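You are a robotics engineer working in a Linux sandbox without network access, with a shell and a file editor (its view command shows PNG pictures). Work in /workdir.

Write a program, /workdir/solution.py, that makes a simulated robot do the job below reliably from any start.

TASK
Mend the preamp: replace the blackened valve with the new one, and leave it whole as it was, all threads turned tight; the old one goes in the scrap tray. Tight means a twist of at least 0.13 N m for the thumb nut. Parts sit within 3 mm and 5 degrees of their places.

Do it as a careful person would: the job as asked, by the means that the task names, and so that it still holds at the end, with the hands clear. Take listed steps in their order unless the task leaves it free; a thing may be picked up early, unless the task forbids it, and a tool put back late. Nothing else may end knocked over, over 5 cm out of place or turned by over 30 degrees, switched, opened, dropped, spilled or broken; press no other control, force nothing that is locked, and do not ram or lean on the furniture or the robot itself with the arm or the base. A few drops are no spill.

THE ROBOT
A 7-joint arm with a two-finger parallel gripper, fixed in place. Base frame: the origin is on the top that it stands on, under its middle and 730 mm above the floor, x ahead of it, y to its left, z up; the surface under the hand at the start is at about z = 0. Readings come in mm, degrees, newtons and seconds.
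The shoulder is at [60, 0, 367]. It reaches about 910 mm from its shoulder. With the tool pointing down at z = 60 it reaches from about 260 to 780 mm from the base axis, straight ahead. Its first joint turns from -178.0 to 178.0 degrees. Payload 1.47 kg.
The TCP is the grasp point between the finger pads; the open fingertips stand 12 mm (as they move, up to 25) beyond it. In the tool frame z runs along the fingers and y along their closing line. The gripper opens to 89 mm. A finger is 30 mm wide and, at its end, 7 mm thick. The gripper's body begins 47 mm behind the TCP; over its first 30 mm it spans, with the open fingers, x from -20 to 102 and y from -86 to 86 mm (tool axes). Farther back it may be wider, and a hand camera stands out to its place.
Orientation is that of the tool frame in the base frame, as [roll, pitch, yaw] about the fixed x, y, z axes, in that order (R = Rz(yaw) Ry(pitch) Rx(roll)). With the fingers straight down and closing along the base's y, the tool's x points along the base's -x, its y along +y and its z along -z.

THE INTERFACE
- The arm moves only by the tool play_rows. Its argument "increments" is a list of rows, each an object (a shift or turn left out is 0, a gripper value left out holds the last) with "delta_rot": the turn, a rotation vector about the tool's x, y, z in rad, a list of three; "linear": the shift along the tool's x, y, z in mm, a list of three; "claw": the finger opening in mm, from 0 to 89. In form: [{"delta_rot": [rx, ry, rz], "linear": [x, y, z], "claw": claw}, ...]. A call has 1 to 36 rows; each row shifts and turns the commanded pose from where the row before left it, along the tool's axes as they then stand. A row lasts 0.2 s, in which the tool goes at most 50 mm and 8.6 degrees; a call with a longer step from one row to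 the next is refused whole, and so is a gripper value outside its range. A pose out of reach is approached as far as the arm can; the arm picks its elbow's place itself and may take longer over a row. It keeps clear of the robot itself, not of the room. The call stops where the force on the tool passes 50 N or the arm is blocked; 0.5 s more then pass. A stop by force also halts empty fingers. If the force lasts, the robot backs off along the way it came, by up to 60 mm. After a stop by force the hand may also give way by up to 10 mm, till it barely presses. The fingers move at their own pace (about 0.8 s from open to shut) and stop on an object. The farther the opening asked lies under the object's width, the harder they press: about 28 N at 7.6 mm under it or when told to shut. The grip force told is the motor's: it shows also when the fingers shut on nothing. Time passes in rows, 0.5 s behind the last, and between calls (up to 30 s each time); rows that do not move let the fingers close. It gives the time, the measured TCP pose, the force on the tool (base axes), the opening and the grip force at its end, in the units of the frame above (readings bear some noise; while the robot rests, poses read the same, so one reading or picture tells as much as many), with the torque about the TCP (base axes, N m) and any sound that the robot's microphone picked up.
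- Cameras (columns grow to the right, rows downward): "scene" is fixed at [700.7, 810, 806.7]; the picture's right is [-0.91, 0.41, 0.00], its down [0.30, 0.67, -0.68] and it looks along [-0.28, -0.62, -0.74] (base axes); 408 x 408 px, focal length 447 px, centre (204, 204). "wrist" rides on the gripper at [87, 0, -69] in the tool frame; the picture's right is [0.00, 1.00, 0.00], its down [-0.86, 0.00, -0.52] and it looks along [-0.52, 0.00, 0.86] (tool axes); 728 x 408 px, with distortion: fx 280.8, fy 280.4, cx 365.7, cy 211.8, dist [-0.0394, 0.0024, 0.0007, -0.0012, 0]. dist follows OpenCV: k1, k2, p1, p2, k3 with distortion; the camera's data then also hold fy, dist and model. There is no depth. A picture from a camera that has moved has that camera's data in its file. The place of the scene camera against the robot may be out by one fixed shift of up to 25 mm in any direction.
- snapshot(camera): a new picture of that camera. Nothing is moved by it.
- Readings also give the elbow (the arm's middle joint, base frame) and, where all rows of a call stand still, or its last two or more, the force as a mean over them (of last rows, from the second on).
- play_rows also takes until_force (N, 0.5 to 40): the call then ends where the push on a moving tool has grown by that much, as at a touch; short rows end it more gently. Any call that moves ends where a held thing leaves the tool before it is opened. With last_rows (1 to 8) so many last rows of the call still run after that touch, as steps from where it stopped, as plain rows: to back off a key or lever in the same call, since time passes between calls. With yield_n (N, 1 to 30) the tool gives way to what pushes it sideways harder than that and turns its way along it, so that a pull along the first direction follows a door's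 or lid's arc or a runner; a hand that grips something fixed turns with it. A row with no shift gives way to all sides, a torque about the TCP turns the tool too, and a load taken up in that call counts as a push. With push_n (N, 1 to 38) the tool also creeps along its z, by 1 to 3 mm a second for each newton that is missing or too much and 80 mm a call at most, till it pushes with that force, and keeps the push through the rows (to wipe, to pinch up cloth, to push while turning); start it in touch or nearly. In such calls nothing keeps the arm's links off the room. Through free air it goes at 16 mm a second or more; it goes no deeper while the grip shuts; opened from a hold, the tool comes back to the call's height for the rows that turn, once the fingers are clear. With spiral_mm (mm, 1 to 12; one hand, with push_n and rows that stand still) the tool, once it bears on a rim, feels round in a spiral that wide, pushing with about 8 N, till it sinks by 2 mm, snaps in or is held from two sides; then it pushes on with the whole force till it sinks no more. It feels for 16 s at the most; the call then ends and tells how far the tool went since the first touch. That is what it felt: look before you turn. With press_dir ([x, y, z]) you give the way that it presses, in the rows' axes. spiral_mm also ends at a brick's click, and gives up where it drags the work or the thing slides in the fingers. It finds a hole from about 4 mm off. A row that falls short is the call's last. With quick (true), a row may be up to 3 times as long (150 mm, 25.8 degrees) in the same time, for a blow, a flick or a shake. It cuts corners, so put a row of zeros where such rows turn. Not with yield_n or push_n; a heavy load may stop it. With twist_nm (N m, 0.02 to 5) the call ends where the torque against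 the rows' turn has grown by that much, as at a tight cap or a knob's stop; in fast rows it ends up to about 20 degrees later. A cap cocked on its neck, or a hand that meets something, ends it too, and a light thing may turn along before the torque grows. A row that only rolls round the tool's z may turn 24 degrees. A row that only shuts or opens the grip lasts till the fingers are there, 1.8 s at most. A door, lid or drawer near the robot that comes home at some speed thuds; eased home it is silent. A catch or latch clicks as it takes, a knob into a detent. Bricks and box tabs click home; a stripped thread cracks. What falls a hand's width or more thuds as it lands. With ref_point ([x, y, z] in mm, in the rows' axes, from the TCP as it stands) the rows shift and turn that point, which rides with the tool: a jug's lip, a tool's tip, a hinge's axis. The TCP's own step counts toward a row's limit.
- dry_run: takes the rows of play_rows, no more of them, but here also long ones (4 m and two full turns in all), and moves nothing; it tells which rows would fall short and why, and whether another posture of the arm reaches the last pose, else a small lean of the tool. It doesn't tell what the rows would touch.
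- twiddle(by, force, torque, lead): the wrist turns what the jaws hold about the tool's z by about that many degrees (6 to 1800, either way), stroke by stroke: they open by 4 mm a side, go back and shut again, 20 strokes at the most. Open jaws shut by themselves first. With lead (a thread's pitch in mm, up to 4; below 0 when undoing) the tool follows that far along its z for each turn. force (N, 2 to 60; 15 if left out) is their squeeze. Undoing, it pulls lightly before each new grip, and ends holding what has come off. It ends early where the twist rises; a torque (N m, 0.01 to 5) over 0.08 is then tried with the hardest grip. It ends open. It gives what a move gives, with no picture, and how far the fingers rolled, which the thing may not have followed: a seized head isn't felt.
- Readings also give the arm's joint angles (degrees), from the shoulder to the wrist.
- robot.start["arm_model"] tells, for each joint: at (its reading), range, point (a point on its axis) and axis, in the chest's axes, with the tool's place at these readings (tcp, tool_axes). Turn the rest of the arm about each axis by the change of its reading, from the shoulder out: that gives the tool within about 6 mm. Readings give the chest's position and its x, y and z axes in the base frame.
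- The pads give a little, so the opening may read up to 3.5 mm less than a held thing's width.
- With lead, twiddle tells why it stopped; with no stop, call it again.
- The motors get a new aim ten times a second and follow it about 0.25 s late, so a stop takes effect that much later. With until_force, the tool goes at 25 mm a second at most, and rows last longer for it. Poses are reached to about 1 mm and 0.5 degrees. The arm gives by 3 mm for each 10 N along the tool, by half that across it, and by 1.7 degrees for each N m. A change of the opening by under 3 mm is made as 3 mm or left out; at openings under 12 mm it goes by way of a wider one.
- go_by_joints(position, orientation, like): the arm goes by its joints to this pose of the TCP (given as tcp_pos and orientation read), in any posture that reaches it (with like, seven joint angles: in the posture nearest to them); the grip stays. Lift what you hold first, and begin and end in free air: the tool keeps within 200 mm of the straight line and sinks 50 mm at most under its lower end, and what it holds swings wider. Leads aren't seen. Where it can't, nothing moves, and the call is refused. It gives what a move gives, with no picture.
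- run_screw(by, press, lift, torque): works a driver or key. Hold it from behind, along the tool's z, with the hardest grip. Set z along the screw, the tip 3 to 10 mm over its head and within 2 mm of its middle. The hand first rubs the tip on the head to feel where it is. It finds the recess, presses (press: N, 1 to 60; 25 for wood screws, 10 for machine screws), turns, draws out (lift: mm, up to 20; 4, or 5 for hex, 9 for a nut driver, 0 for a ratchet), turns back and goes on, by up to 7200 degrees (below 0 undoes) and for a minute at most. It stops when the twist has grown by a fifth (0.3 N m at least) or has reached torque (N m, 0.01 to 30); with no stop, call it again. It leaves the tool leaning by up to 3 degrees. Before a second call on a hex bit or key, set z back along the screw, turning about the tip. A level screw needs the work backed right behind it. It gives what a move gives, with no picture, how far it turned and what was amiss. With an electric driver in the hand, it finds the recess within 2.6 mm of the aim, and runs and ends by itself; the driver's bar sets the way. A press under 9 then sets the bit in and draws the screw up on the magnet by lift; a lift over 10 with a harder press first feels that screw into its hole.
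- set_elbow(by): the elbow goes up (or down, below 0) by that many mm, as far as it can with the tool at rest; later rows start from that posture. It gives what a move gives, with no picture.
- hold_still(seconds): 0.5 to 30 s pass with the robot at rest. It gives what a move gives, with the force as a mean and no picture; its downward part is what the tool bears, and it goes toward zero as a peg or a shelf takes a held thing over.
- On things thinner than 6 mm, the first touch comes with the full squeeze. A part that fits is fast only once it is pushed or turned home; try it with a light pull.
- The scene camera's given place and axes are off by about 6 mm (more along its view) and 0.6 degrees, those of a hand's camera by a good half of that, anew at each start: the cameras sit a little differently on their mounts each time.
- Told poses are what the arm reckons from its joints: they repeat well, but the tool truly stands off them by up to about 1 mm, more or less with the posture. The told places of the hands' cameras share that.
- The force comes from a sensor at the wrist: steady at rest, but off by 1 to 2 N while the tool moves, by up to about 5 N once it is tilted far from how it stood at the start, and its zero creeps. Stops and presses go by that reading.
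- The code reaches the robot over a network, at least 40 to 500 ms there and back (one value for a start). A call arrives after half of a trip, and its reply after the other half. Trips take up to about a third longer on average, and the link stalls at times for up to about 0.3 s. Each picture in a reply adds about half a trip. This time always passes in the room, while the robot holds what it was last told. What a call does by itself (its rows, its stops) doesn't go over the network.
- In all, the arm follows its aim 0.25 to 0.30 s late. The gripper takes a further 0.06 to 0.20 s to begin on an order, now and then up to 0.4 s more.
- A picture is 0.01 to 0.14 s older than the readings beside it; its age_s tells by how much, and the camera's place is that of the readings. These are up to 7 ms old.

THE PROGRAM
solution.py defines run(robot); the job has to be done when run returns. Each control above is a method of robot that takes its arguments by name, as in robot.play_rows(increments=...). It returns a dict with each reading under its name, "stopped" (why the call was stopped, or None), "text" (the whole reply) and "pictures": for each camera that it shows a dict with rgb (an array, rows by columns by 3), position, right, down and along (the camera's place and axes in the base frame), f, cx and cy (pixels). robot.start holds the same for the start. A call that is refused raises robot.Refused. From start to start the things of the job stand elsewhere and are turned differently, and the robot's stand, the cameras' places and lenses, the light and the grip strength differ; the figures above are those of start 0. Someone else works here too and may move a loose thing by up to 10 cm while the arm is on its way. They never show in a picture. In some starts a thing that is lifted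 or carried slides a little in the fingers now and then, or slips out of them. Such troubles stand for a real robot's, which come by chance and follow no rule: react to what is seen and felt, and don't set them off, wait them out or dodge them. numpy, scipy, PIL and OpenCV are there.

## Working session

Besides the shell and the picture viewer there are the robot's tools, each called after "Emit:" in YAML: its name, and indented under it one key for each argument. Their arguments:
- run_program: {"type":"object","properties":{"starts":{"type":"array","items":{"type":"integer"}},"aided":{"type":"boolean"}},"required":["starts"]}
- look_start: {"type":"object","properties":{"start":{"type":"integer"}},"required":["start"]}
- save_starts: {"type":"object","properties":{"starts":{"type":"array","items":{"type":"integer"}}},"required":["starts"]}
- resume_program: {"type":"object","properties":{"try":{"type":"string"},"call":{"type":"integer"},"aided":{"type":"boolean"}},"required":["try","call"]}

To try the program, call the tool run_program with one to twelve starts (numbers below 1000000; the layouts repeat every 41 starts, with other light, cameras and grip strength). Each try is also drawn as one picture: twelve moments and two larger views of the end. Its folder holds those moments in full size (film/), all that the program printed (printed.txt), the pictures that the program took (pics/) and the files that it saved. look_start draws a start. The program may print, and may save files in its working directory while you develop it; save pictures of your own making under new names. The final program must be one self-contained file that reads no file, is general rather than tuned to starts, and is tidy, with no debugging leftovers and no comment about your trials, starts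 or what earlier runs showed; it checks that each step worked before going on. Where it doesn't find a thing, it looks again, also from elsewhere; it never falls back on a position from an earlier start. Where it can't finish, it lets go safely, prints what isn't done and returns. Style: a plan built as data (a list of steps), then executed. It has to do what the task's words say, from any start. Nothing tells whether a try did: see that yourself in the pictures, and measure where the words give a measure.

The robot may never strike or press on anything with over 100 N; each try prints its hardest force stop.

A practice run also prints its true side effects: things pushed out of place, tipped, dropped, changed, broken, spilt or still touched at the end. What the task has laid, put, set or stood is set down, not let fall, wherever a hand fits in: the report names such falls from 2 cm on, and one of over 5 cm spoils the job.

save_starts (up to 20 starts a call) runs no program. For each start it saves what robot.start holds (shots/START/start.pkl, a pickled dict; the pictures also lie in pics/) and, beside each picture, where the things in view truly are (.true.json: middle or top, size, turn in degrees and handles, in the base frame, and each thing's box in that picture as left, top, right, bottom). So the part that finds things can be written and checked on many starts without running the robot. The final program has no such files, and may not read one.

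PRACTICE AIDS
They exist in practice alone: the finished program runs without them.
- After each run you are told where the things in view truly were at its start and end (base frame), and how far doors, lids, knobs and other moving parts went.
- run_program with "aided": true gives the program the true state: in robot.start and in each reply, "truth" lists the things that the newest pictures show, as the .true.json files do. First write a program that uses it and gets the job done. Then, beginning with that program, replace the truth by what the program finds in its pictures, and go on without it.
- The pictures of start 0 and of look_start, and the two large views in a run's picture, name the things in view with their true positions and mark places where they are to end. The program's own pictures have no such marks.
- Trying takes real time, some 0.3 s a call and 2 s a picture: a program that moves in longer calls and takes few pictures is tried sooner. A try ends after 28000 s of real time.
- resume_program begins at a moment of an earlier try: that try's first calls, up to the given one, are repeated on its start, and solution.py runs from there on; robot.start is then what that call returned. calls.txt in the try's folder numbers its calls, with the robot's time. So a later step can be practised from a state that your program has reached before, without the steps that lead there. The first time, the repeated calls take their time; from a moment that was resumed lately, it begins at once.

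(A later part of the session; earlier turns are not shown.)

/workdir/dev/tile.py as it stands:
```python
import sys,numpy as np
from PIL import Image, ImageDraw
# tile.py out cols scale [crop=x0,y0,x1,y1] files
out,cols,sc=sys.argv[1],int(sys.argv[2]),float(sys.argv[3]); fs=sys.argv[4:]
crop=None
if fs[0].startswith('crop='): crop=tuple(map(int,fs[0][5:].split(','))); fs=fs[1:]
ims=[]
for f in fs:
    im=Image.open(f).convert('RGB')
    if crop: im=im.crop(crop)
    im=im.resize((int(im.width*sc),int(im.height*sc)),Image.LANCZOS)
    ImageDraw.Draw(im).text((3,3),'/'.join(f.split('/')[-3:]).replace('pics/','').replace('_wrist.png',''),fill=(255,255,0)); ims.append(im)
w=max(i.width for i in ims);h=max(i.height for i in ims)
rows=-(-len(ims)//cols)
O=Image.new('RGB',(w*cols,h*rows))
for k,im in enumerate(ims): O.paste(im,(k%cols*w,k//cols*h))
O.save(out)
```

Emit:
run_program:
  starts: [0,1,2,3,4,5,6,7,8,9,10,11]
  aided: true

```text
start 0: the program ran to its end; ended at 38 s after 28 calls; force stops 0; side effects: none; picture: runs/019_start0/film.png
truly, at the start (base frame, mm): valve preamp middle [554.0, 371.0, 58.0], turned -114.0 degrees; valve guard middle [538.0, 379.0, 100.0], turned -114.0 degrees; valve middle [550.0, 406.0, 61.0], turned -114.0 degrees; valve middle [405.0, 238.0, 15.0], turned 122.0 degrees; thumb nut middle [570.0, 454.0, 112.0], turned -114.0 degrees; thumb nut middle [505.0, 304.0, 112.0], turned -114.0 degrees; blackened valve middle [526.0, 351.0, 61.0], turned -114.0 degrees; scrap tray top [498.0, 67.0, 4.0], turned 67.0 degrees
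truly, at the end (base frame, mm): valve preamp middle [554.0, 371.0, 58.0], turned -114.0 degrees; valve guard middle [538.0, 379.0, 100.0], turned -114.0 degrees; valve middle [550.0, 406.0, 61.0], turned -114.0 degrees; valve middle [405.0, 238.0, 15.0], turned 122.0 degrees; thumb nut middle [570.0, 454.0, 112.0], turned -114.0 degrees; thumb nut middle [505.0, 304.0, 112.0], turned -114.0 degrees; blackened valve middle [526.0, 351.0, 61.0], turned -114.0 degrees; scrap tray top [498.0, 67.0, 4.0], turned 67.0 degrees; scrap tray middle [498.0, 67.0, 13.0], turned 67.0 degrees; noise module middle [424.0, -109.0, 26.0], turned -138.0 degrees; valve block middle [716.0, 225.0, 10.0], turned -135.0 degrees; preamp leaflet middle [726.0, -43.0, 133.0], turned -129.0 degrees; modular synth case middle [245.0, -175.0, 22.0], turned -135.0 degrees
mat [632.16774584 168.41332747   0.        ] 16.39918922588783 13536
t: 1.2 t: 4.4 [-14. -63.   0. 169.   0.  35.  -0.] [ 0. -0. -0.  0. -0. -0.  0.] [0.5] [-0.2 -0.3 -0.4]
t: 4.4 t: 6.3 [ 16. -63.   0. 169.   0.  35.  -0.] [-0.  0.  0. -0.  0.  0.  0.] [0.5] [-0.3  0.5 -0.1]
t: 6.3 t: 8.1 [ 46. -63.   0. 169.   0.  35.  -0.] [-0. -0.  1.  0.  1. -0. -0.] [0.5] [0. 0. 0.]
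t: 8.1 t: 10.7 [ 31.   1.   0. 112.   0.  47.  -0.] [ 1. -0. -1. -0. -0.  0.  0.] [1.] [ 0.  -0.3 -0.1]
t: 10.7 t: 13.3 [  1.   1.   0. 112.   0.  47.  -0.] [ 15.  -0. -15.   0.   1.  -0.  -1.] [1.] [-0.5  0.9 -0.2]
t: 13.3 t: 18.1 [  38.   31.    0.   87.   -0.   62. -135.] [-1. -0.  1.  0. -1. -0.  0.] [1.] [-0.3 -0.2  0. ]
t: 31.0 t: 34.2 [ 35. -20.   0. 180.   1. -20.  -0.] [-3. -0.  1.  0. -4. -0.  3.] [0.04] [ 0.2 -0.6  0.4]
t: 34.2 t: 37.9 [  21.  -14.    0.  161.   82.   29. -122.] [ 1.  0. -1.  0. -0. -0.  0.] [0.81] [-0.  -0.1 -0.2]
t: 37.9

start 1: the program ran to its end; ended at 35 s after 28 calls; force stops 0; side effects: none; picture: runs/019_start1/film.png
truly, at the start (base frame, mm): valve preamp middle [451.0, 250.0, 58.0], turned -146.0 degrees; valve guard middle [441.0, 265.0, 100.0], turned -146.0 degrees; valve middle [466.0, 281.0, 61.0], turned -146.0 degrees; valve middle [572.0, 70.0, 15.0], turned -62.0 degrees; thumb nut middle [510.0, 310.0, 112.0], turned -146.0 degrees; thumb nut middle [373.0, 219.0, 112.0], turned -146.0 degrees; blackened valve middle [416.0, 248.0, 61.0], turned -146.0 degrees; scrap tray top [495.0, -35.0, 4.0], turned -135.0 degrees; noise module middle [424.0, -109.0, 26.0], turned -138.0 degrees; scrap tray middle [495.0, -35.0, 13.0], turned -135.0 degrees; preamp leaflet middle [719.0, -93.0, 133.0], turned -134.0 degrees; modular synth case middle [245.0, -175.0, 22.0], turned -135.0 degrees; modular synth leaflet middle [406.0, -420.0, 133.0], turned -135.0 degrees
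truly, at the end (base frame, mm): valve preamp middle [451.0, 250.0, 58.0], turned -146.0 degrees; valve guard middle [441.0, 265.0, 100.0], turned -146.0 degrees; valve middle [466.0, 281.0, 61.0], turned -146.0 degrees; valve middle [572.0, 70.0, 15.0], turned -62.0 degrees; thumb nut middle [510.0, 310.0, 112.0], turned -146.0 degrees; thumb nut middle [373.0, 219.0, 112.0], turned -146.0 degrees; blackened valve middle [416.0, 248.0, 61.0], turned -146.0 degrees; scrap tray top [495.0, -35.0, 4.0], turned -135.0 degrees; scrap tray middle [495.0, -35.0, 13.0], turned -135.0 degrees; preamp leaflet middle [719.0, -93.0, 133.0], turned -134.0 degrees; noise module middle [424.0, -109.0, 26.0], turned -138.0 degrees; valve block middle [716.0, 225.0, 10.0], turned -135.0 degrees; modular synth case middle [245.0, -175.0, 22.0], turned -135.0 degrees
mat [634.3416011  162.91700295   0.        ] 15.84084748835644 17672
t: 1.2 t: 5.5 [-14. -63.   0. 169.  -0.  35.   0.] [-0.  0.  0. -0.  0. -0.  0.] [0.5] [ 0.6 -0.  -0.7]
t: 5.5 t: 7.1 [ 16. -63.   0. 169.  -0.  35.   0.] [-0. -0.  0. -0.  1.  0. -0.] [0.5] [-0.5  0.5  0.1]
t: 7.1 t: 8.7 [ 46. -63.   0. 169.  -0.  35.   0.] [-0.  0.  0. -0.  0.  0. -0.] [0.5] [-0.8  0.3 -0.2]
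t: 8.7 t: 11.2 [ 31.   1.   0. 112.  -0.  47.   0.] [ 1. -0. -1. -0.  0.  0. -0.] [1.] [ 0.3 -0.4  0.1]
t: 11.2 t: 12.8 [  1.   1.   0. 112.  -0.  47.   0.] [ 15.  -0. -15.   0.   1.  -0.  -1.] [1.] [-0.2 -1.1 -0.2]
t: 12.8 t: 16.5 [  35.    4.    0.  125.   -0.   50. -135.] [-7.  0.  7.  0. -1.  0.  1.] [1.] [-0.1 -0.4 -0.1]
t: 27.5 t: 31.0 [  7.  -1.   0. 161.  -1. -20.   0.] [ 19.  -0. -19.   0.  -0.  -0.   0.] [0.45] [-0.3 -0.1  0.2]
t: 31.0 t: 34.3 [  -2.    3.    0.  142.   83.   27. -119.] [ 2. -0. -3. -0. -1.  0.  1.] [1.] [ 0.2 -0.2  0.3]
t: 34.3

start 2: the program ran to its end; ended at 31 s after 28 calls; force stops 0; side effects: none; picture: runs/019_start2/film.png
truly, at the start (base frame, mm): valve preamp middle [518.0, 317.0, 58.0], turned -142.0 degrees; valve guard middle [507.0, 332.0, 100.0], turned -142.0 degrees; valve middle [531.0, 350.0, 61.0], turned -142.0 degrees; valve middle [601.0, 225.0, 15.0], turned -133.0 degrees; thumb nut middle [572.0, 382.0, 112.0], turned -142.0 degrees; thumb nut middle [442.0, 281.0, 112.0], turned -142.0 degrees; blackened valve middle [483.0, 313.0, 61.0], turned -142.0 degrees; scrap tray top [530.0, 71.0, 4.0], turned -135.0 degrees; scrap tray middle [530.0, 71.0, 13.0], turned -135.0 degrees; noise module middle [460.0, -3.0, 26.0], turned -138.0 degrees; valve block middle [751.0, 331.0, 10.0], turned -135.0 degrees
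truly, at the end (base frame, mm): valve preamp middle [518.0, 317.0, 58.0], turned -142.0 degrees; valve guard middle [507.0, 332.0, 100.0], turned -142.0 degrees; valve middle [531.0, 350.0, 61.0], turned -142.0 degrees; valve middle [601.0, 225.0, 15.0], turned -133.0 degrees; thumb nut middle [572.0, 382.0, 112.0], turned -142.0 degrees; thumb nut middle [442.0, 281.0, 112.0], turned -142.0 degrees; blackened valve middle [483.0, 313.0, 61.0], turned -142.0 degrees; scrap tray top [530.0, 71.0, 4.0], turned -135.0 degrees; scrap tray middle [530.0, 71.0, 13.0], turned -135.0 degrees; noise module middle [460.0, -3.0, 26.0], turned -138.0 degrees; preamp leaflet middle [772.0, 26.0, 133.0], turned -135.0 degrees; modular synth case middle [281.0, -68.0, 22.0], turned -135.0 degrees; valve block middle [751.0, 331.0, 10.0], turned -135.0 degrees; modular synth leaflet middle [441.0, -314.0, 133.0], turned -135.0 degrees
mat [679.51921122 240.00923688   0.        ] 21.178156031249266 13974
t: 1.3 t: 4.9 [ -9. -63.   0. 169.  -0.  35.   0.] [ 0.  0. -0. -0. -0.  0. -0.] [0.5] [-0.2  0.1 -0.5]
t: 4.9 t: 6.3 [ 21. -63.   0. 169.  -0.  35.   0.] [-0. -0.  1.  0.  0. -0.  0.] [0.5] [-0.4 -0.   0.2]
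t: 6.3 t: 7.8 [ 51. -63.   0. 169.  -0.  35.   0.] [-1. -0.  1. -0.  1. -0. -1.] [0.5] [-0.4  0.4  0. ]
t: 7.8 t: 9.8 [ 36.   1.   0. 112.   0.  47.   0.] [ 4.  0. -4.  0. -0. -0. -0.] [1.] [ 0.7  0.  -0.7]
t: 9.8 t: 11.3 [  6.   1.   0. 112.   0.  47.   0.] [ 17.   0. -17.   0.   1.  -0.  -1.] [1.] [ 0.4 -1.4 -0.6]
t: 11.3 t: 14.8 [  37.   21.    0.  103.    0.   56. -135.] [-3. -0.  3.  0. -1. -0.  1.] [1.] [-0.3  0.4  0. ]
t: 24.8 t: 27.9 [ 22.  -1.   0. 161.  -1. -20.   1.] [ 12.  -0. -12.  -0.   0.   0.  -0.] [0.44] [-0.2 -0.1  0. ]
t: 27.9 t: 31.0 [   6.    7.    0.  138.   77.   31. -118.] [ 4.  0. -4. -0.  0.  0.  0.] [1.] [ 0.6 -0.1 -0.3]
t: 31.0

start 3: the program ran to its end; ended at 42 s after 28 calls; force stops 0; side effects: none; picture: runs/019_start3/film.png
truly, at the start (base frame, mm): valve preamp middle [521.0, 310.0, 58.0], turned -123.0 degrees; valve guard middle [506.0, 320.0, 100.0], turned -123.0 degrees; valve middle [523.0, 345.0, 61.0], turned -123.0 degrees; valve middle [662.0, 189.0, 15.0], turned 52.0 degrees; thumb nut middle [551.0, 389.0, 112.0], turned -123.0 degrees; thumb nut middle [461.0, 252.0, 112.0], turned -123.0 degrees; blackened valve middle [490.0, 295.0, 61.0], turned -123.0 degrees; scrap tray top [566.0, 36.0, 4.0], turned -135.0 degrees
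truly, at the end (base frame, mm): valve preamp middle [521.0, 310.0, 58.0], turned -123.0 degrees; valve guard middle [506.0, 320.0, 100.0], turned -123.0 degrees; valve middle [523.0, 345.0, 61.0], turned -123.0 degrees; valve middle [662.0, 189.0, 15.0], turned 52.0 degrees; thumb nut middle [551.0, 389.0, 112.0], turned -123.0 degrees; thumb nut middle [461.0, 252.0, 112.0], turned -123.0 degrees; blackened valve middle [490.0, 295.0, 61.0], turned -123.0 degrees; scrap tray top [566.0, 36.0, 4.0], turned -135.0 degrees; scrap tray middle [566.0, 36.0, 13.0], turned -135.0 degrees; noise module middle [495.0, -38.0, 26.0], turned -138.0 degrees; preamp leaflet middle [783.0, -20.0, 133.0], turned -136.0 degrees; valve block middle [786.0, 296.0, 10.0], turned -135.0 degrees; modular synth case middle [316.0, -104.0, 22.0], turned -135.0 degrees
mat [670.88562272 204.29539112   0.        ] 18.48919608443697 15057
t: 1.1 t: 4.5 [-12. -63.   0. 168.  -0.  35.   0.] [-0.  0.  0. -0.  1.  0. -0.] [0.5] [0.1 0.  0.1]
t: 4.5 t: 6.6 [ 18. -63.   0. 168.  -0.  35.   0.] [-0.  0.  1. -0.  1. -0. -0.] [0.5] [ 0.3  0.  -0.1]
t: 6.6 t: 8.8 [ 48. -63.   0. 168.  -0.  35.   0.] [-0. -0.  1.  0.  0. -0.  0.] [0.5] [-0.   0.3 -0.1]
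t: 8.8 t: 11.8 [ 33.   1.   0. 112.  -0.  47.   0.] [ 2. -0. -2. -0.  0.  0. -0.] [1.] [ 0.6 -0.   0.5]
t: 11.8 t: 14.8 [  3.   1.   0. 112.  -0.  47.   0.] [ 16.  -0. -16.   0.   1.   0.  -0.] [1.] [-0.4  0.2  0. ]
t: 14.8 t: 19.7 [  36.   19.    0.  105.   -0.   56. -135.] [-3. -0.  4.  0. -1. -0.  1.] [1.] [-0.4  0.1 -0.1]
t: 34.1 t: 37.5 [ 17.   6.   0. 152.  -0. -18.   0.] [ 4.  0. -5.  0. -3. -0.  2.] [0.43] [ 0.1 -0.3  0.2]
t: 37.5 t: 41.5 [   3.   13.    0.  130.   75.   30. -115.] [-1. -0.  2.  0. -0. -0.  0.] [1.] [0.1 0.1 0.3]
t: 41.5

start 4: the program ran to its end; ended at 36 s after 28 calls; force stops 0; side effects: none; picture: runs/019_start4/film.png
truly, at the start (base frame, mm): valve preamp middle [637.0, 146.0, 58.0], turned -136.0 degrees; valve guard middle [625.0, 159.0, 100.0], turned -136.0 degrees; valve middle [646.0, 180.0, 61.0], turned -136.0 degrees; valve middle [785.0, 377.0, 15.0], turned 101.0 degrees; thumb nut middle [684.0, 216.0, 112.0], turned -136.0 degrees; thumb nut middle [566.0, 103.0, 112.0], turned -136.0 degrees; blackened valve middle [603.0, 139.0, 61.0], turned -136.0 degrees; scrap tray top [430.0, 122.0, 4.0], turned 41.0 degrees; modular synth leaflet middle [406.0, -349.0, 133.0], turned -135.0 degrees; noise module middle [424.0, -38.0, 26.0], turned -138.0 degrees; modular synth case middle [245.0, -104.0, 22.0], turned -135.0 degrees; preamp leaflet middle [734.0, -7.0, 133.0], turned -134.0 degrees; scrap tray middle [430.0, 122.0, 13.0], turned 41.0 degrees
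truly, at the end (base frame, mm): valve preamp middle [637.0, 146.0, 58.0], turned -136.0 degrees; valve guard middle [625.0, 159.0, 100.0], turned -136.0 degrees; valve middle [646.0, 180.0, 61.0], turned -136.0 degrees; valve middle [785.0, 377.0, 15.0], turned 101.0 degrees; thumb nut middle [684.0, 216.0, 112.0], turned -136.0 degrees; thumb nut middle [566.0, 103.0, 112.0], turned -136.0 degrees; blackened valve middle [603.0, 139.0, 61.0], turned -136.0 degrees; scrap tray top [430.0, 122.0, 4.0], turned 41.0 degrees; valve block middle [715.0, 296.0, 10.0], turned -135.0 degrees; preamp leaflet middle [734.0, -7.0, 133.0], turned -134.0 degrees; scrap tray middle [430.0, 122.0, 13.0], turned 41.0 degrees
mat [600.29816874 262.95262915   0.        ] 25.940655182477236 16563
t: 1.3 t: 5.2 [ -4. -63.   0. 168.   0.  35.  -0.] [ 0.  0. -0.  0. -0.  0.  0.] [0.5] [-0.1  0.   0. ]
t: 5.2 t: 7.0 [ 26. -63.   0. 168.   0.  35.  -0.] [-0. -0.  0.  0. -0. -0.  1.] [0.5] [-0.3  0.2 -0.4]
t: 7.0 t: 8.8 [ 56. -63.   0. 168.   0.  35.  -0.] [-0. -0.  0.  0.  1. -0. -1.] [0.5] [ 0.1 -0.3 -0.2]
t: 8.8 t: 11.3 [ 41.   1.   0. 112.   0.  47.  -0.] [ 0.  0. -0. -0. -0. -0.  0.] [1.] [ 0.7  0.2 -0.1]
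t: 11.3 t: 13.1 [ 11.   1.   0. 112.   0.  47.  -0.] [ 14.  -0. -14.   0.   0.  -0.  -0.] [1.] [ 0.1 -2.2 -0.3]
t: 13.1 t: 17.0 [  16.   26.    0.   95.    0.   59. -135.] [-1.  0.  1. -0. -1. -0.  0.] [1.] [ 0.2 -0.4 -0.2]
t: 29.0 t: 32.2 [ 27.  31.   0. 111.  -2.  -2.   2.] [-0. -0.  0. -0. -1.  0.  1.] [0.13] [-0.2 -0.5  0.4]
t: 32.2 t: 35.2 [ 16.  41.   0.  89.  57.  34. -90.] [ 1.  0. -1. -0.  1.  1. -0.] [1.] [ 0.4 -0.1  0. ]
t: 35.2

start 5: the program ran to its end; ended at 35 s after 28 calls; force stops 0; side effects: none; picture: runs/019_start5/film.png
truly, at the start (base frame, mm): valve preamp middle [612.0, 388.0, 58.0], turned -111.0 degrees; valve guard middle [595.0, 395.0, 100.0], turned -111.0 degrees; valve middle [605.0, 423.0, 61.0], turned -111.0 degrees; valve middle [750.0, 200.0, 15.0], turned -69.0 degrees; thumb nut middle [623.0, 471.0, 112.0], turned -111.0 degrees; thumb nut middle [566.0, 318.0, 112.0], turned -111.0 degrees; blackened valve middle [584.0, 367.0, 61.0], turned -111.0 degrees; scrap tray top [632.0, 142.0, 4.0], turned 33.0 degrees; scrap tray middle [632.0, 142.0, 13.0], turned 33.0 degrees; noise module middle [530.0, -3.0, 26.0], turned -138.0 degrees
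truly, at the end (base frame, mm): valve preamp middle [612.0, 388.0, 58.0], turned -111.0 degrees; valve guard middle [595.0, 395.0, 100.0], turned -111.0 degrees; valve middle [605.0, 423.0, 61.0], turned -111.0 degrees; valve middle [750.0, 200.0, 15.0], turned -69.0 degrees; thumb nut middle [623.0, 471.0, 112.0], turned -111.0 degrees; thumb nut middle [566.0, 318.0, 112.0], turned -111.0 degrees; blackened valve middle [584.0, 367.0, 61.0], turned -111.0 degrees; scrap tray top [632.0, 142.0, 4.0], turned 33.0 degrees; preamp leaflet middle [838.0, 72.0, 133.0], turned -133.0 degrees; scrap tray middle [632.0, 142.0, 13.0], turned 33.0 degrees; noise module middle [530.0, -3.0, 26.0], turned -138.0 degrees; valve block middle [822.0, 331.0, 10.0], turned -135.0 degrees; modular synth case middle [351.0, -68.0, 22.0], turned -135.0 degrees
mat [722.05918653 260.07582819   0.        ] 21.441579033048708 18559
t: 1.0 t: 4.8 [ -9. -63.   0. 169.   0.  35.  -0.] [ 0. -0.  0.  0. -0.  0. -0.] [0.5] [-0.4 -0.1 -0.5]
t: 4.8 t: 6.3 [ 21. -63.   0. 169.   0.  35.  -0.] [-0. -0.  1. -0.  1.  0.  0.] [0.5] [-0.4  0.3  0.3]
t: 6.3 t: 8.0 [ 51. -63.   0. 169.   0.  35.  -0.] [-1.  0.  1. -0.  1. -0. -0.] [0.5] [ 0.1  0.4 -0.4]
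t: 8.0 t: 10.4 [ 36.   1.   0. 112.  -0.  47.  -0.] [ 4. -0. -4.  0. -0. -0.  0.] [1.] [ 0.2 -0.6  0.1]
t: 10.4 t: 12.8 [  6.   1.   0. 112.  -0.  47.  -0.] [ 17.  -0. -17.   0.   1.  -0.  -0.] [1.] [-0.3  1.9 -0.3]
t: 12.8 t: 17.2 [  36.   44.    0.   66.   -0.   70. -135.] [-2.  0.  3. -0. -2.  0.  1.] [1.] [-0.2  0.4 -0.3]
t: 28.2 t: 31.4 [ 16.  18.   0. 134.  -0. -11.   0.] [-0.  0. -0.  0. -3. -0.  3.] [0.23] [-0.2  0.1 -0.5]
t: 31.4 t: 34.5 [   4.   26.    0.  112.   68.   31. -104.] [-1.  0.  2.  0. -0. -1.  0.] [1.] [ 0.3  0.3 -0.3]
t: 34.5

start 6: the program ran to its end; ended at 35 s after 28 calls; force stops 0; side effects: none; picture: runs/019_start6/film.png
truly, at the start (base frame, mm): valve preamp middle [178.0, 598.0, 58.0], turned -96.0 degrees; valve guard middle [160.0, 600.0, 100.0], turned -96.0 degrees; valve middle [163.0, 630.0, 61.0], turned -96.0 degrees; valve middle [294.0, 655.0, 15.0], turned -91.0 degrees; thumb nut middle [169.0, 682.0, 112.0], turned -96.0 degrees; thumb nut middle [151.0, 519.0, 112.0], turned -96.0 degrees; blackened valve middle [157.0, 570.0, 61.0], turned -96.0 degrees; scrap tray top [220.0, 339.0, 4.0], turned 131.0 degrees; scrap tray middle [220.0, 339.0, 13.0], turned 131.0 degrees
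truly, at the end (base frame, mm): valve preamp middle [178.0, 598.0, 58.0], turned -96.0 degrees; valve guard middle [160.0, 600.0, 100.0], turned -96.0 degrees; valve middle [163.0, 630.0, 61.0], turned -96.0 degrees; valve middle [294.0, 655.0, 15.0], turned -91.0 degrees; thumb nut middle [169.0, 682.0, 112.0], turned -96.0 degrees; thumb nut middle [151.0, 519.0, 112.0], turned -96.0 degrees; blackened valve middle [157.0, 570.0, 61.0], turned -96.0 degrees; scrap tray top [220.0, 339.0, 4.0], turned 131.0 degrees; valve block middle [347.0, 565.0, 10.0], turned -90.0 degrees; preamp leaflet middle [548.0, 435.0, 133.0], turned -80.0 degrees; scrap tray middle [220.0, 339.0, 13.0], turned 131.0 degrees; noise module middle [377.0, 123.0, 26.0], turned -93.0 degrees
mat [369.6871978  356.45649971   0.        ] 49.02525193560508 5738
t: 1.5 t: 4.6 [ 19. -63.   0. 169.   0.  35.  -0.] [-0.  0.  0. -0.  0.  0. -0.] [0.5] [ 0.  -0.2 -0.6]
t: 4.6 t: 6.4 [ 49. -63.   0. 169.   0.  35.  -0.] [-1.  0.  1. -0.  1.  0. -0.] [0.5] [-0.1  0.3 -0.1]
t: 6.4 t: 8.2 [ 79. -63.   0. 169.   0.  35.  -0.] [-1. -0.  1. -0.  1.  0. -0.] [0.5] [-0.2 -0.2  0.2]
t: 8.2 t: 10.8 [ 64.   1.   0. 112.   0.  47.   0.] [ 0.  0. -0. -0.  0.  0. -0.] [1.] [ 0.3  0.2 -0.2]
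t: 10.8 t: 12.8 [ 34.   1.   0. 112.   0.  47.   0.] [ 13.   0. -13.  -0.   0.   0.  -0.] [1.] [ 0.5 -0.6  0. ]
t: 12.8 t: 16.7 [  81.   31.    0.   88.    0.   61. -135.] [ 1. -0. -2.  0.  1. -0. -1.] [1.] [-0.3  0.4 -0.4]
t: 28.5 t: 31.8 [ 71.  15.   0. 139.   1. -13.  -0.] [ 2. -0. -4. -0. -6. -0.  6.] [0.29] [-0.2 -0.5  0.1]
t: 31.8 t: 35.1 [  58.   22.    0.  117.   70.   30. -107.] [-3.  0.  3. -0. -1. -1.  1.] [1.] [0.1 0.8 0.1]
t: 35.1

start 7: the program ran to its end; ended at 32 s after 28 calls; force stops 0; side effects: none; picture: runs/019_start7/film.png
truly, at the start (base frame, mm): valve preamp middle [364.0, 92.0, 58.0], turned -115.0 degrees; valve guard middle [348.0, 99.0, 100.0], turned -115.0 degrees; valve middle [361.0, 127.0, 61.0], turned -115.0 degrees; valve middle [508.0, 270.0, 15.0], turned 103.0 degrees; thumb nut middle [383.0, 174.0, 112.0], turned -115.0 degrees; thumb nut middle [314.0, 25.0, 112.0], turned -115.0 degrees; blackened valve middle [335.0, 72.0, 61.0], turned -115.0 degrees; scrap tray top [495.0, -35.0, 4.0], turned -135.0 degrees; noise module middle [424.0, -109.0, 26.0], turned -138.0 degrees; scrap tray middle [495.0, -35.0, 13.0], turned -135.0 degrees; preamp leaflet middle [720.0, -82.0, 133.0], turned -135.0 degrees; modular synth case middle [245.0, -175.0, 22.0], turned -135.0 degrees; modular synth leaflet middle [406.0, -420.0, 133.0], turned -135.0 degrees
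truly, at the end (base frame, mm): valve preamp middle [364.0, 92.0, 58.0], turned -115.0 degrees; valve guard middle [348.0, 99.0, 100.0], turned -115.0 degrees; valve middle [361.0, 127.0, 61.0], turned -115.0 degrees; valve middle [508.0, 270.0, 15.0], turned 103.0 degrees; thumb nut middle [383.0, 174.0, 112.0], turned -115.0 degrees; thumb nut middle [314.0, 25.0, 112.0], turned -115.0 degrees; scrap tray top [495.0, -35.0, 4.0], turned -135.0 degrees; valve block middle [716.0, 225.0, 10.0], turned -135.0 degrees; scrap tray middle [495.0, -35.0, 13.0], turned -135.0 degrees; noise module middle [424.0, -109.0, 26.0], turned -138.0 degrees; preamp leaflet middle [720.0, -82.0, 133.0], turned -135.0 degrees
mat [633.05900887 157.80154811   0.        ] 15.400302375518214 13769
t: 1.4 t: 5.3 [-15. -63.   0. 169.  -0.  35.   0.] [ 0.  0. -0. -0.  0. -0.  0.] [0.5] [ 0.2  0.2 -0.4]
t: 5.3 t: 6.8 [ 15. -63.   0. 169.  -0.  35.   0.] [ 0.  0.  0. -0.  0.  0.  0.] [0.5] [-0.2  0.2 -0.3]
t: 6.8 t: 8.2 [ 45. -63.   0. 169.  -0.  35.   0.] [-0. -0.  0. -0.  0.  0.  0.] [0.5] [-0.7  0.5 -0.1]
t: 8.2 t: 10.5 [ 30.   1.   0. 112.  -0.  47.   0.] [ 2.  0. -2. -0.  0.  0. -0.] [1.] [ 0.2 -0.2  0.1]
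t: 10.5 t: 12.0 [  0.   1.   0. 112.  -0.  47.   0.] [ 16.   0. -16.  -0.   1.   0.  -0.] [1.] [ 0.2 -1.   0. ]
t: 12.0 t: 15.5 [  19.  -27.    0.  156.   -0.   51. -135.] [ 0. -0. -0.  0. -0. -0.  0.] [1.] [-0.5  0.1 -0.5]
t: 25.2 t: 28.2 [ 31.   0.   0. 159.   0. -19.  -0.] [-12.   0.  12.  -0.   1.   0.  -1.] [0.44] [ 0.3  0.4 -0.3]
t: 28.2 t: 31.4 [  22.    4.    0.  141.   82.   27. -118.] [-3.  0.  3. -0.  1. -0. -1.] [1.] [ 0.4  0.4 -0. ]
t: 31.4

start 8: the program ran to its end; ended at 34 s after 28 calls; force stops 0; side effects: none; picture: runs/019_start8/film.png
truly, at the start (base frame, mm): valve preamp middle [535.0, 299.0, 58.0], turned -143.0 degrees; valve guard middle [524.0, 314.0, 100.0], turned -143.0 degrees; valve middle [548.0, 332.0, 61.0], turned -143.0 degrees; valve middle [669.0, 251.0, 15.0], turned 26.0 degrees; thumb nut middle [589.0, 363.0, 112.0], turned -143.0 degrees; thumb nut middle [458.0, 264.0, 112.0], turned -143.0 degrees; blackened valve middle [500.0, 295.0, 61.0], turned -143.0 degrees; scrap tray top [566.0, 36.0, 4.0], turned -135.0 degrees
truly, at the end (base frame, mm): valve preamp middle [535.0, 299.0, 58.0], turned -143.0 degrees; valve guard middle [524.0, 314.0, 100.0], turned -143.0 degrees; valve middle [548.0, 332.0, 61.0], turned -143.0 degrees; valve middle [669.0, 251.0, 15.0], turned 26.0 degrees; thumb nut middle [589.0, 363.0, 112.0], turned -143.0 degrees; thumb nut middle [458.0, 264.0, 112.0], turned -143.0 degrees; blackened valve middle [500.0, 295.0, 61.0], turned -143.0 degrees; scrap tray top [566.0, 36.0, 4.0], turned -135.0 degrees; scrap tray middle [566.0, 36.0, 13.0], turned -135.0 degrees; preamp leaflet middle [807.0, -1.0, 133.0], turned -133.0 degrees; noise module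 middle [495.0, -38.0, 26.0], turned -138.0 degrees; valve block middle [786.0, 296.0, 10.0], turned -135.0 degrees; modular synth case middle [316.0, -104.0, 22.0], turned -135.0 degrees
mat [728.93448999 209.03473043   0.        ] 17.35450846880202 4698
t: 1.4 t: 4.2 [-13. -63.   0. 168.  -0.  35.   0.] [ 0. -0. -0.  0. -0. -0.  0.] [0.5] [-0.4 -0.3 -0.4]
t: 4.2 t: 5.8 [ 17. -63.   0. 168.  -0.  35.   0.] [-0.  0.  0. -0.  1.  0. -0.] [0.5] [ 0.1  0.6 -0.2]
t: 5.8 t: 7.5 [ 47. -63.   0. 168.  -0.  35.   0.] [-0.  0.  1. -0.  0.  0. -0.] [0.5] [ 0.   0.3 -0.7]
t: 7.5 t: 9.9 [ 32.   1.   0. 112.   0.  47.   0.] [ 1.  0. -1. -0. -0.  0.  0.] [1.] [0.3 0.3 0.2]
t: 9.9 t: 12.3 [  2.   1.   0. 112.   0.  47.   0.] [ 15.  -0. -15.   0.   0.   0.  -0.] [1.] [-0.6  1.5 -0.1]
t: 12.3 t: 16.7 [  34.   21.    0.  102.    0.   57. -135.] [-1. -0.  1.  0. -1. -0.  1.] [1.] [0.2 0.2 0.1]
t: 27.6 t: 30.8 [ 22.  10.   0. 147.   0. -16.  -0.] [ 5.  0. -7.  0. -6. -0.  5.] [0.39] [-0.1  0.1 -0.1]
t: 30.8 t: 34.2 [   9.   17.    0.  125.   73.   30. -112.] [-2. -0.  2.  0. -0. -1. -0.] [1.] [-0.1  0.2  0.3]
t: 34.2

start 9: the program ran to its end; ended at 33 s after 26 calls; force stops 0; side effects: none; picture: runs/019_start9/film.png
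truly, at the start (base frame, mm): valve preamp middle [604.0, 361.0, 58.0], turned -90.0 degrees; valve guard middle [586.0, 361.0, 100.0], turned -90.0 degrees; valve middle [586.0, 391.0, 61.0], turned -90.0 degrees; valve middle [388.0, 231.0, 15.0], turned 149.0 degrees; thumb nut middle [586.0, 443.0, 112.0], turned -90.0 degrees; thumb nut middle [586.0, 279.0, 112.0], turned -90.0 degrees; blackened valve middle [586.0, 331.0, 61.0], turned -90.0 degrees; scrap tray top [467.0, 86.0, 4.0], turned 30.0 degrees; scrap tray middle [467.0, 86.0, 13.0], turned 30.0 degrees; noise module middle [460.0, -73.0, 26.0], turned -138.0 degrees; preamp leaflet middle [763.0, -2.0, 133.0], turned -131.0 degrees; modular synth case middle [281.0, -139.0, 22.0], turned -135.0 degrees; valve block middle [751.0, 261.0, 10.0], turned -135.0 degrees
truly, at the end (base frame, mm): valve preamp middle [604.0, 361.0, 58.0], turned -90.0 degrees; valve guard middle [586.0, 361.0, 100.0], turned -90.0 degrees; valve middle [586.0, 391.0, 61.0], turned -90.0 degrees; valve middle [388.0, 231.0, 15.0], turned 149.0 degrees; thumb nut middle [586.0, 443.0, 112.0], turned -90.0 degrees; thumb nut middle [586.0, 279.0, 112.0], turned -90.0 degrees; blackened valve middle [586.0, 331.0, 61.0], turned -90.0 degrees; scrap tray top [467.0, 86.0, 4.0], turned 30.0 degrees; scrap tray middle [467.0, 86.0, 13.0], turned 30.0 degrees; noise module middle [460.0, -73.0, 26.0], turned -138.0 degrees; modular synth case middle [281.0, -139.0, 22.0], turned -135.0 degrees; valve block middle [751.0, 261.0, 10.0], turned -135.0 degrees; preamp leaflet middle [763.0, -2.0, 133.0], turned -131.0 degrees
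mat [ 484.02428595 -136.93410548    0.        ] -17.884058186338056 354
the arm can't get there: it found no way there; nothing moved
t: 1.3 t: 5.4 [-18. -63.   0. 169.   0.  35.  -0.] [ 1. -0. -1.  0. -1.  0.  1.] [0.5] [-0.5 -0.1 -0.7]
t: 5.4 t: 7.0 [ 12. -63.   0. 169.   0.  35.  -0.] [-0. -0.  1.  0.  0. -0.  0.] [0.5] [0.2 0.  0. ]
t: 7.0 t: 10.0 [ -3.   1.   0. 112.   0.  47.  -0.] [ 2. -0. -2.  0.  0. -0. -0.] [1.] [-0.1 -0.  -0.3]
t: 10.0 t: 11.7 [-33.   1.   0. 112.   0.  47.  -0.] [ 17.  -0. -17.   0.   1.  -0.  -1.] [1.] [-1.5 -0.7 -0.7]
t: 11.7 t: 16.1 [  34.   37.    0.   78.   -0.   65. -135.] [-2. -0.  2.  0. -1. -0.  1.] [1.] [ 0.3 -0.7  0.4]
unreachable [338.54995365 195.56150129 226.66068737]
t: 27.1 t: 32.6 [  20.  -18.    0.  164.   80.   30. -121.] [ 1.  0. -1.  0. -0. -0.  0.] [0.69] [ 0.3 -0.3  0.4]
t: 32.6

start 10: the program ran to its end; ended at 33 s after 28 calls; force stops 0; side effects: none; picture: runs/019_start10/film.png
truly, at the start (base frame, mm): valve preamp middle [129.0, 612.0, 58.0], turned -82.0 degrees; valve guard middle [111.0, 609.0, 100.0], turned -82.0 degrees; valve middle [107.0, 639.0, 61.0], turned -82.0 degrees; valve middle [282.0, 747.0, 15.0], turned -141.0 degrees; thumb nut middle [99.0, 690.0, 112.0], turned -82.0 degrees; thumb nut middle [123.0, 528.0, 112.0], turned -82.0 degrees; blackened valve middle [115.0, 579.0, 61.0], turned -82.0 degrees; scrap tray top [206.0, 401.0, 4.0], turned -45.0 degrees; scrap tray middle [206.0, 401.0, 13.0], turned -45.0 degrees; noise module middle [377.0, 223.0, 26.0], turned -93.0 degrees; modular synth case middle [297.0, 50.0, 22.0], turned -90.0 degrees; preamp leaflet middle [530.0, 484.0, 133.0], turned -93.0 degrees
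truly, at the end (base frame, mm): valve preamp middle [129.0, 612.0, 58.0], turned -82.0 degrees; valve guard middle [111.0, 609.0, 100.0], turned -82.0 degrees; valve middle [107.0, 639.0, 61.0], turned -82.0 degrees; valve middle [282.0, 747.0, 15.0], turned -141.0 degrees; thumb nut middle [99.0, 690.0, 112.0], turned -82.0 degrees; thumb nut middle [123.0, 528.0, 112.0], turned -82.0 degrees; blackened valve middle [115.0, 579.0, 61.0], turned -82.0 degrees; scrap tray top [206.0, 401.0, 4.0], turned -45.0 degrees; valve block middle [347.0, 665.0, 10.0], turned -90.0 degrees; preamp leaflet middle [530.0, 484.0, 133.0], turned -93.0 degrees; scrap tray middle [206.0, 401.0, 13.0], turned -45.0 degrees; noise module middle [377.0, 223.0, 26.0], turned -93.0 degrees
mat [339.65964666 546.61941102   0.        ] 62.892593202083496 16722
t: 1.2 t: 4.3 [ 33. -63.   0. 169.   0.  35.  -0.] [-0. -0.  0.  0.  1. -0. -0.] [0.5] [-0.1 -0.2 -0.6]
t: 4.3 t: 6.0 [ 63. -63.   0. 169.   0.  35.  -0.] [-1. -0.  1.  0.  1. -0. -1.] [0.5] [-0.1 -0.1 -0.1]
t: 6.0 t: 7.8 [ 93. -63.   0. 169.   0.  35.  -0.] [ 0. -0. -0.  0. -1.  0.  1.] [0.5] [-0.2 -0.5 -0.1]
t: 7.8 t: 10.2 [ 78.   1.   0. 112.   0.  47.  -0.] [-1. -0.  1. -0. -0. -0.  0.] [1.] [0.8 0.2 0.5]
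t: 10.2 t: 11.8 [ 48.   1.   0. 112.   0.  47.  -0.] [ 11.  -0. -11.   0.   1.  -0.  -1.] [1.] [ 0.9 -0.9  0.2]
t: 11.8 t: 15.5 [  85.   31.    0.   87.    0.   62. -135.] [-3. -0.  4.  0. -2. -0.  1.] [1.] [ 0.2  0.2 -0.3]
t: 26.7 t: 30.1 [ 75.  26.   0. 120.   6.  -6.  -5.] [-1. -0. -1. -0. -9.  0.  8.] [0.03] [ 0.   0.  -0.1]
t: 30.1 t: 33.0 [ 62.  35.   0.  99.  62.  32. -96.] [-3. -0.  3.  0. -2. -1.  1.] [1.] [ 0.4 -0.1  0.2]
t: 33.0

start 11: the program ran to its end; ended at 35 s after 28 calls; force stops 0; side effects: none; picture: runs/019_start11/film.png
truly, at the start (base frame, mm): valve preamp middle [495.0, 325.0, 58.0], turned -136.0 degrees; valve guard middle [483.0, 338.0, 100.0], turned -136.0 degrees; valve middle [504.0, 359.0, 61.0], turned -136.0 degrees; valve middle [620.0, 264.0, 15.0], turned -55.0 degrees; thumb nut middle [541.0, 395.0, 112.0], turned -136.0 degrees; thumb nut middle [424.0, 280.0, 112.0], turned -136.0 degrees; blackened valve middle [461.0, 317.0, 61.0], turned -136.0 degrees; scrap tray top [586.0, 104.0, 4.0], turned -91.0 degrees; modular synth case middle [316.0, -104.0, 22.0], turned -135.0 degrees; noise module middle [495.0, -38.0, 26.0], turned -138.0 degrees; scrap tray middle [586.0, 104.0, 13.0], turned -91.0 degrees
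truly, at the end (base frame, mm): valve preamp middle [495.0, 325.0, 58.0], turned -136.0 degrees; valve guard middle [483.0, 338.0, 100.0], turned -136.0 degrees; valve middle [504.0, 359.0, 61.0], turned -136.0 degrees; valve middle [620.0, 264.0, 15.0], turned -55.0 degrees; thumb nut middle [541.0, 395.0, 112.0], turned -136.0 degrees; thumb nut middle [424.0, 280.0, 112.0], turned -136.0 degrees; blackened valve middle [461.0, 317.0, 61.0], turned -136.0 degrees; scrap tray top [586.0, 104.0, 4.0], turned -91.0 degrees; scrap tray middle [586.0, 104.0, 13.0], turned -91.0 degrees; noise module middle [495.0, -38.0, 26.0], turned -138.0 degrees; preamp leaflet middle [811.0, 34.0, 133.0], turned -139.0 degrees; valve block middle [786.0, 296.0, 10.0], turned -135.0 degrees; modular synth case middle [316.0, -104.0, 22.0], turned -135.0 degrees
mat [706.55038543 284.33594648   0.        ] 23.7303260809367 207
t: 1.4 t: 4.8 [ -6. -63.   0. 169.   0.  35.  -0.] [ 1.  0. -1. -0. -1. -0.  1.] [0.5] [ 0.5 -0.5 -0.4]
t: 4.8 t: 6.4 [ 24. -63.   0. 169.   0.  35.  -0.] [-0. -0.  1.  0. -0. -0.  1.] [0.5] [ 0.1  0.5 -0.7]
t: 6.4 t: 8.0 [ 54. -63.   0. 169.   0.  35.  -0.] [ 0. -0.  0.  0.  0.  0. -0.] [0.5] [-0.5 -0.1 -0.1]
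t: 8.0 t: 11.0 [ 39.   1.   0. 112.  -0.  47.   0.] [ 1. -0. -1.  0.  0. -0. -0.] [1.] [-0.4 -0.3 -0.2]
t: 11.0 t: 12.7 [  9.   1.   0. 112.  -0.  47.   0.] [ 14.  -0. -15.   0.   1.   0.  -1.] [1.] [-1.  -1.  -0.4]
t: 12.7 t: 17.1 [  39.   18.    0.  107.   -0.   55. -135.] [-3.  0.  3. -0. -1.  0.  1.] [1.] [0.2 0.  0.2]
t: 27.9 t: 31.1 [ 26.   4.   0. 155.   1. -19.  -0.] [ 9. -0. -9. -0. -3.  0.  2.] [0.44] [-0.   0.2  0.7]
t: 31.1 t: 34.4 [  10.   11.    0.  132.   76.   30. -116.] [-2. -0.  2.  0. -0. -0. -0.] [1.] [ 0.1 -0.5  0.3]
t: 34.4
```

```bash
cd /workdir; ls runs/019_start0/pics | head -30 | tr '\n' ' '; python dev/tile.py dev/t.png 3 0.8 $(ls runs/019_start4/pics/*wrist.png | tail -11) $(ls runs/019_start9/pics/*wrist.png | sed -n 3,4p) runs/019_start9/pics/000_scene.png $(ls runs/019_start6/pics/*wrist.png | tail -1)
```

```text
000_scene.json 000_scene.png 000_wrist.json 000_wrist.png 003_wrist.json 003_wrist.png 006_wrist.json 006_wrist.png 008_wrist.json 008_wrist.png 010_wrist.json 010_wrist.png 013_wrist.json 013_wrist.png 017_wrist.json 017_wrist.png 020_wrist.json 020_wrist.png 024_wrist.json 024_wrist.png 027_wrist.json 027_wrist.png 031_wrist.json 031_wrist.png 034_wrist.json 034_wrist.png 
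```

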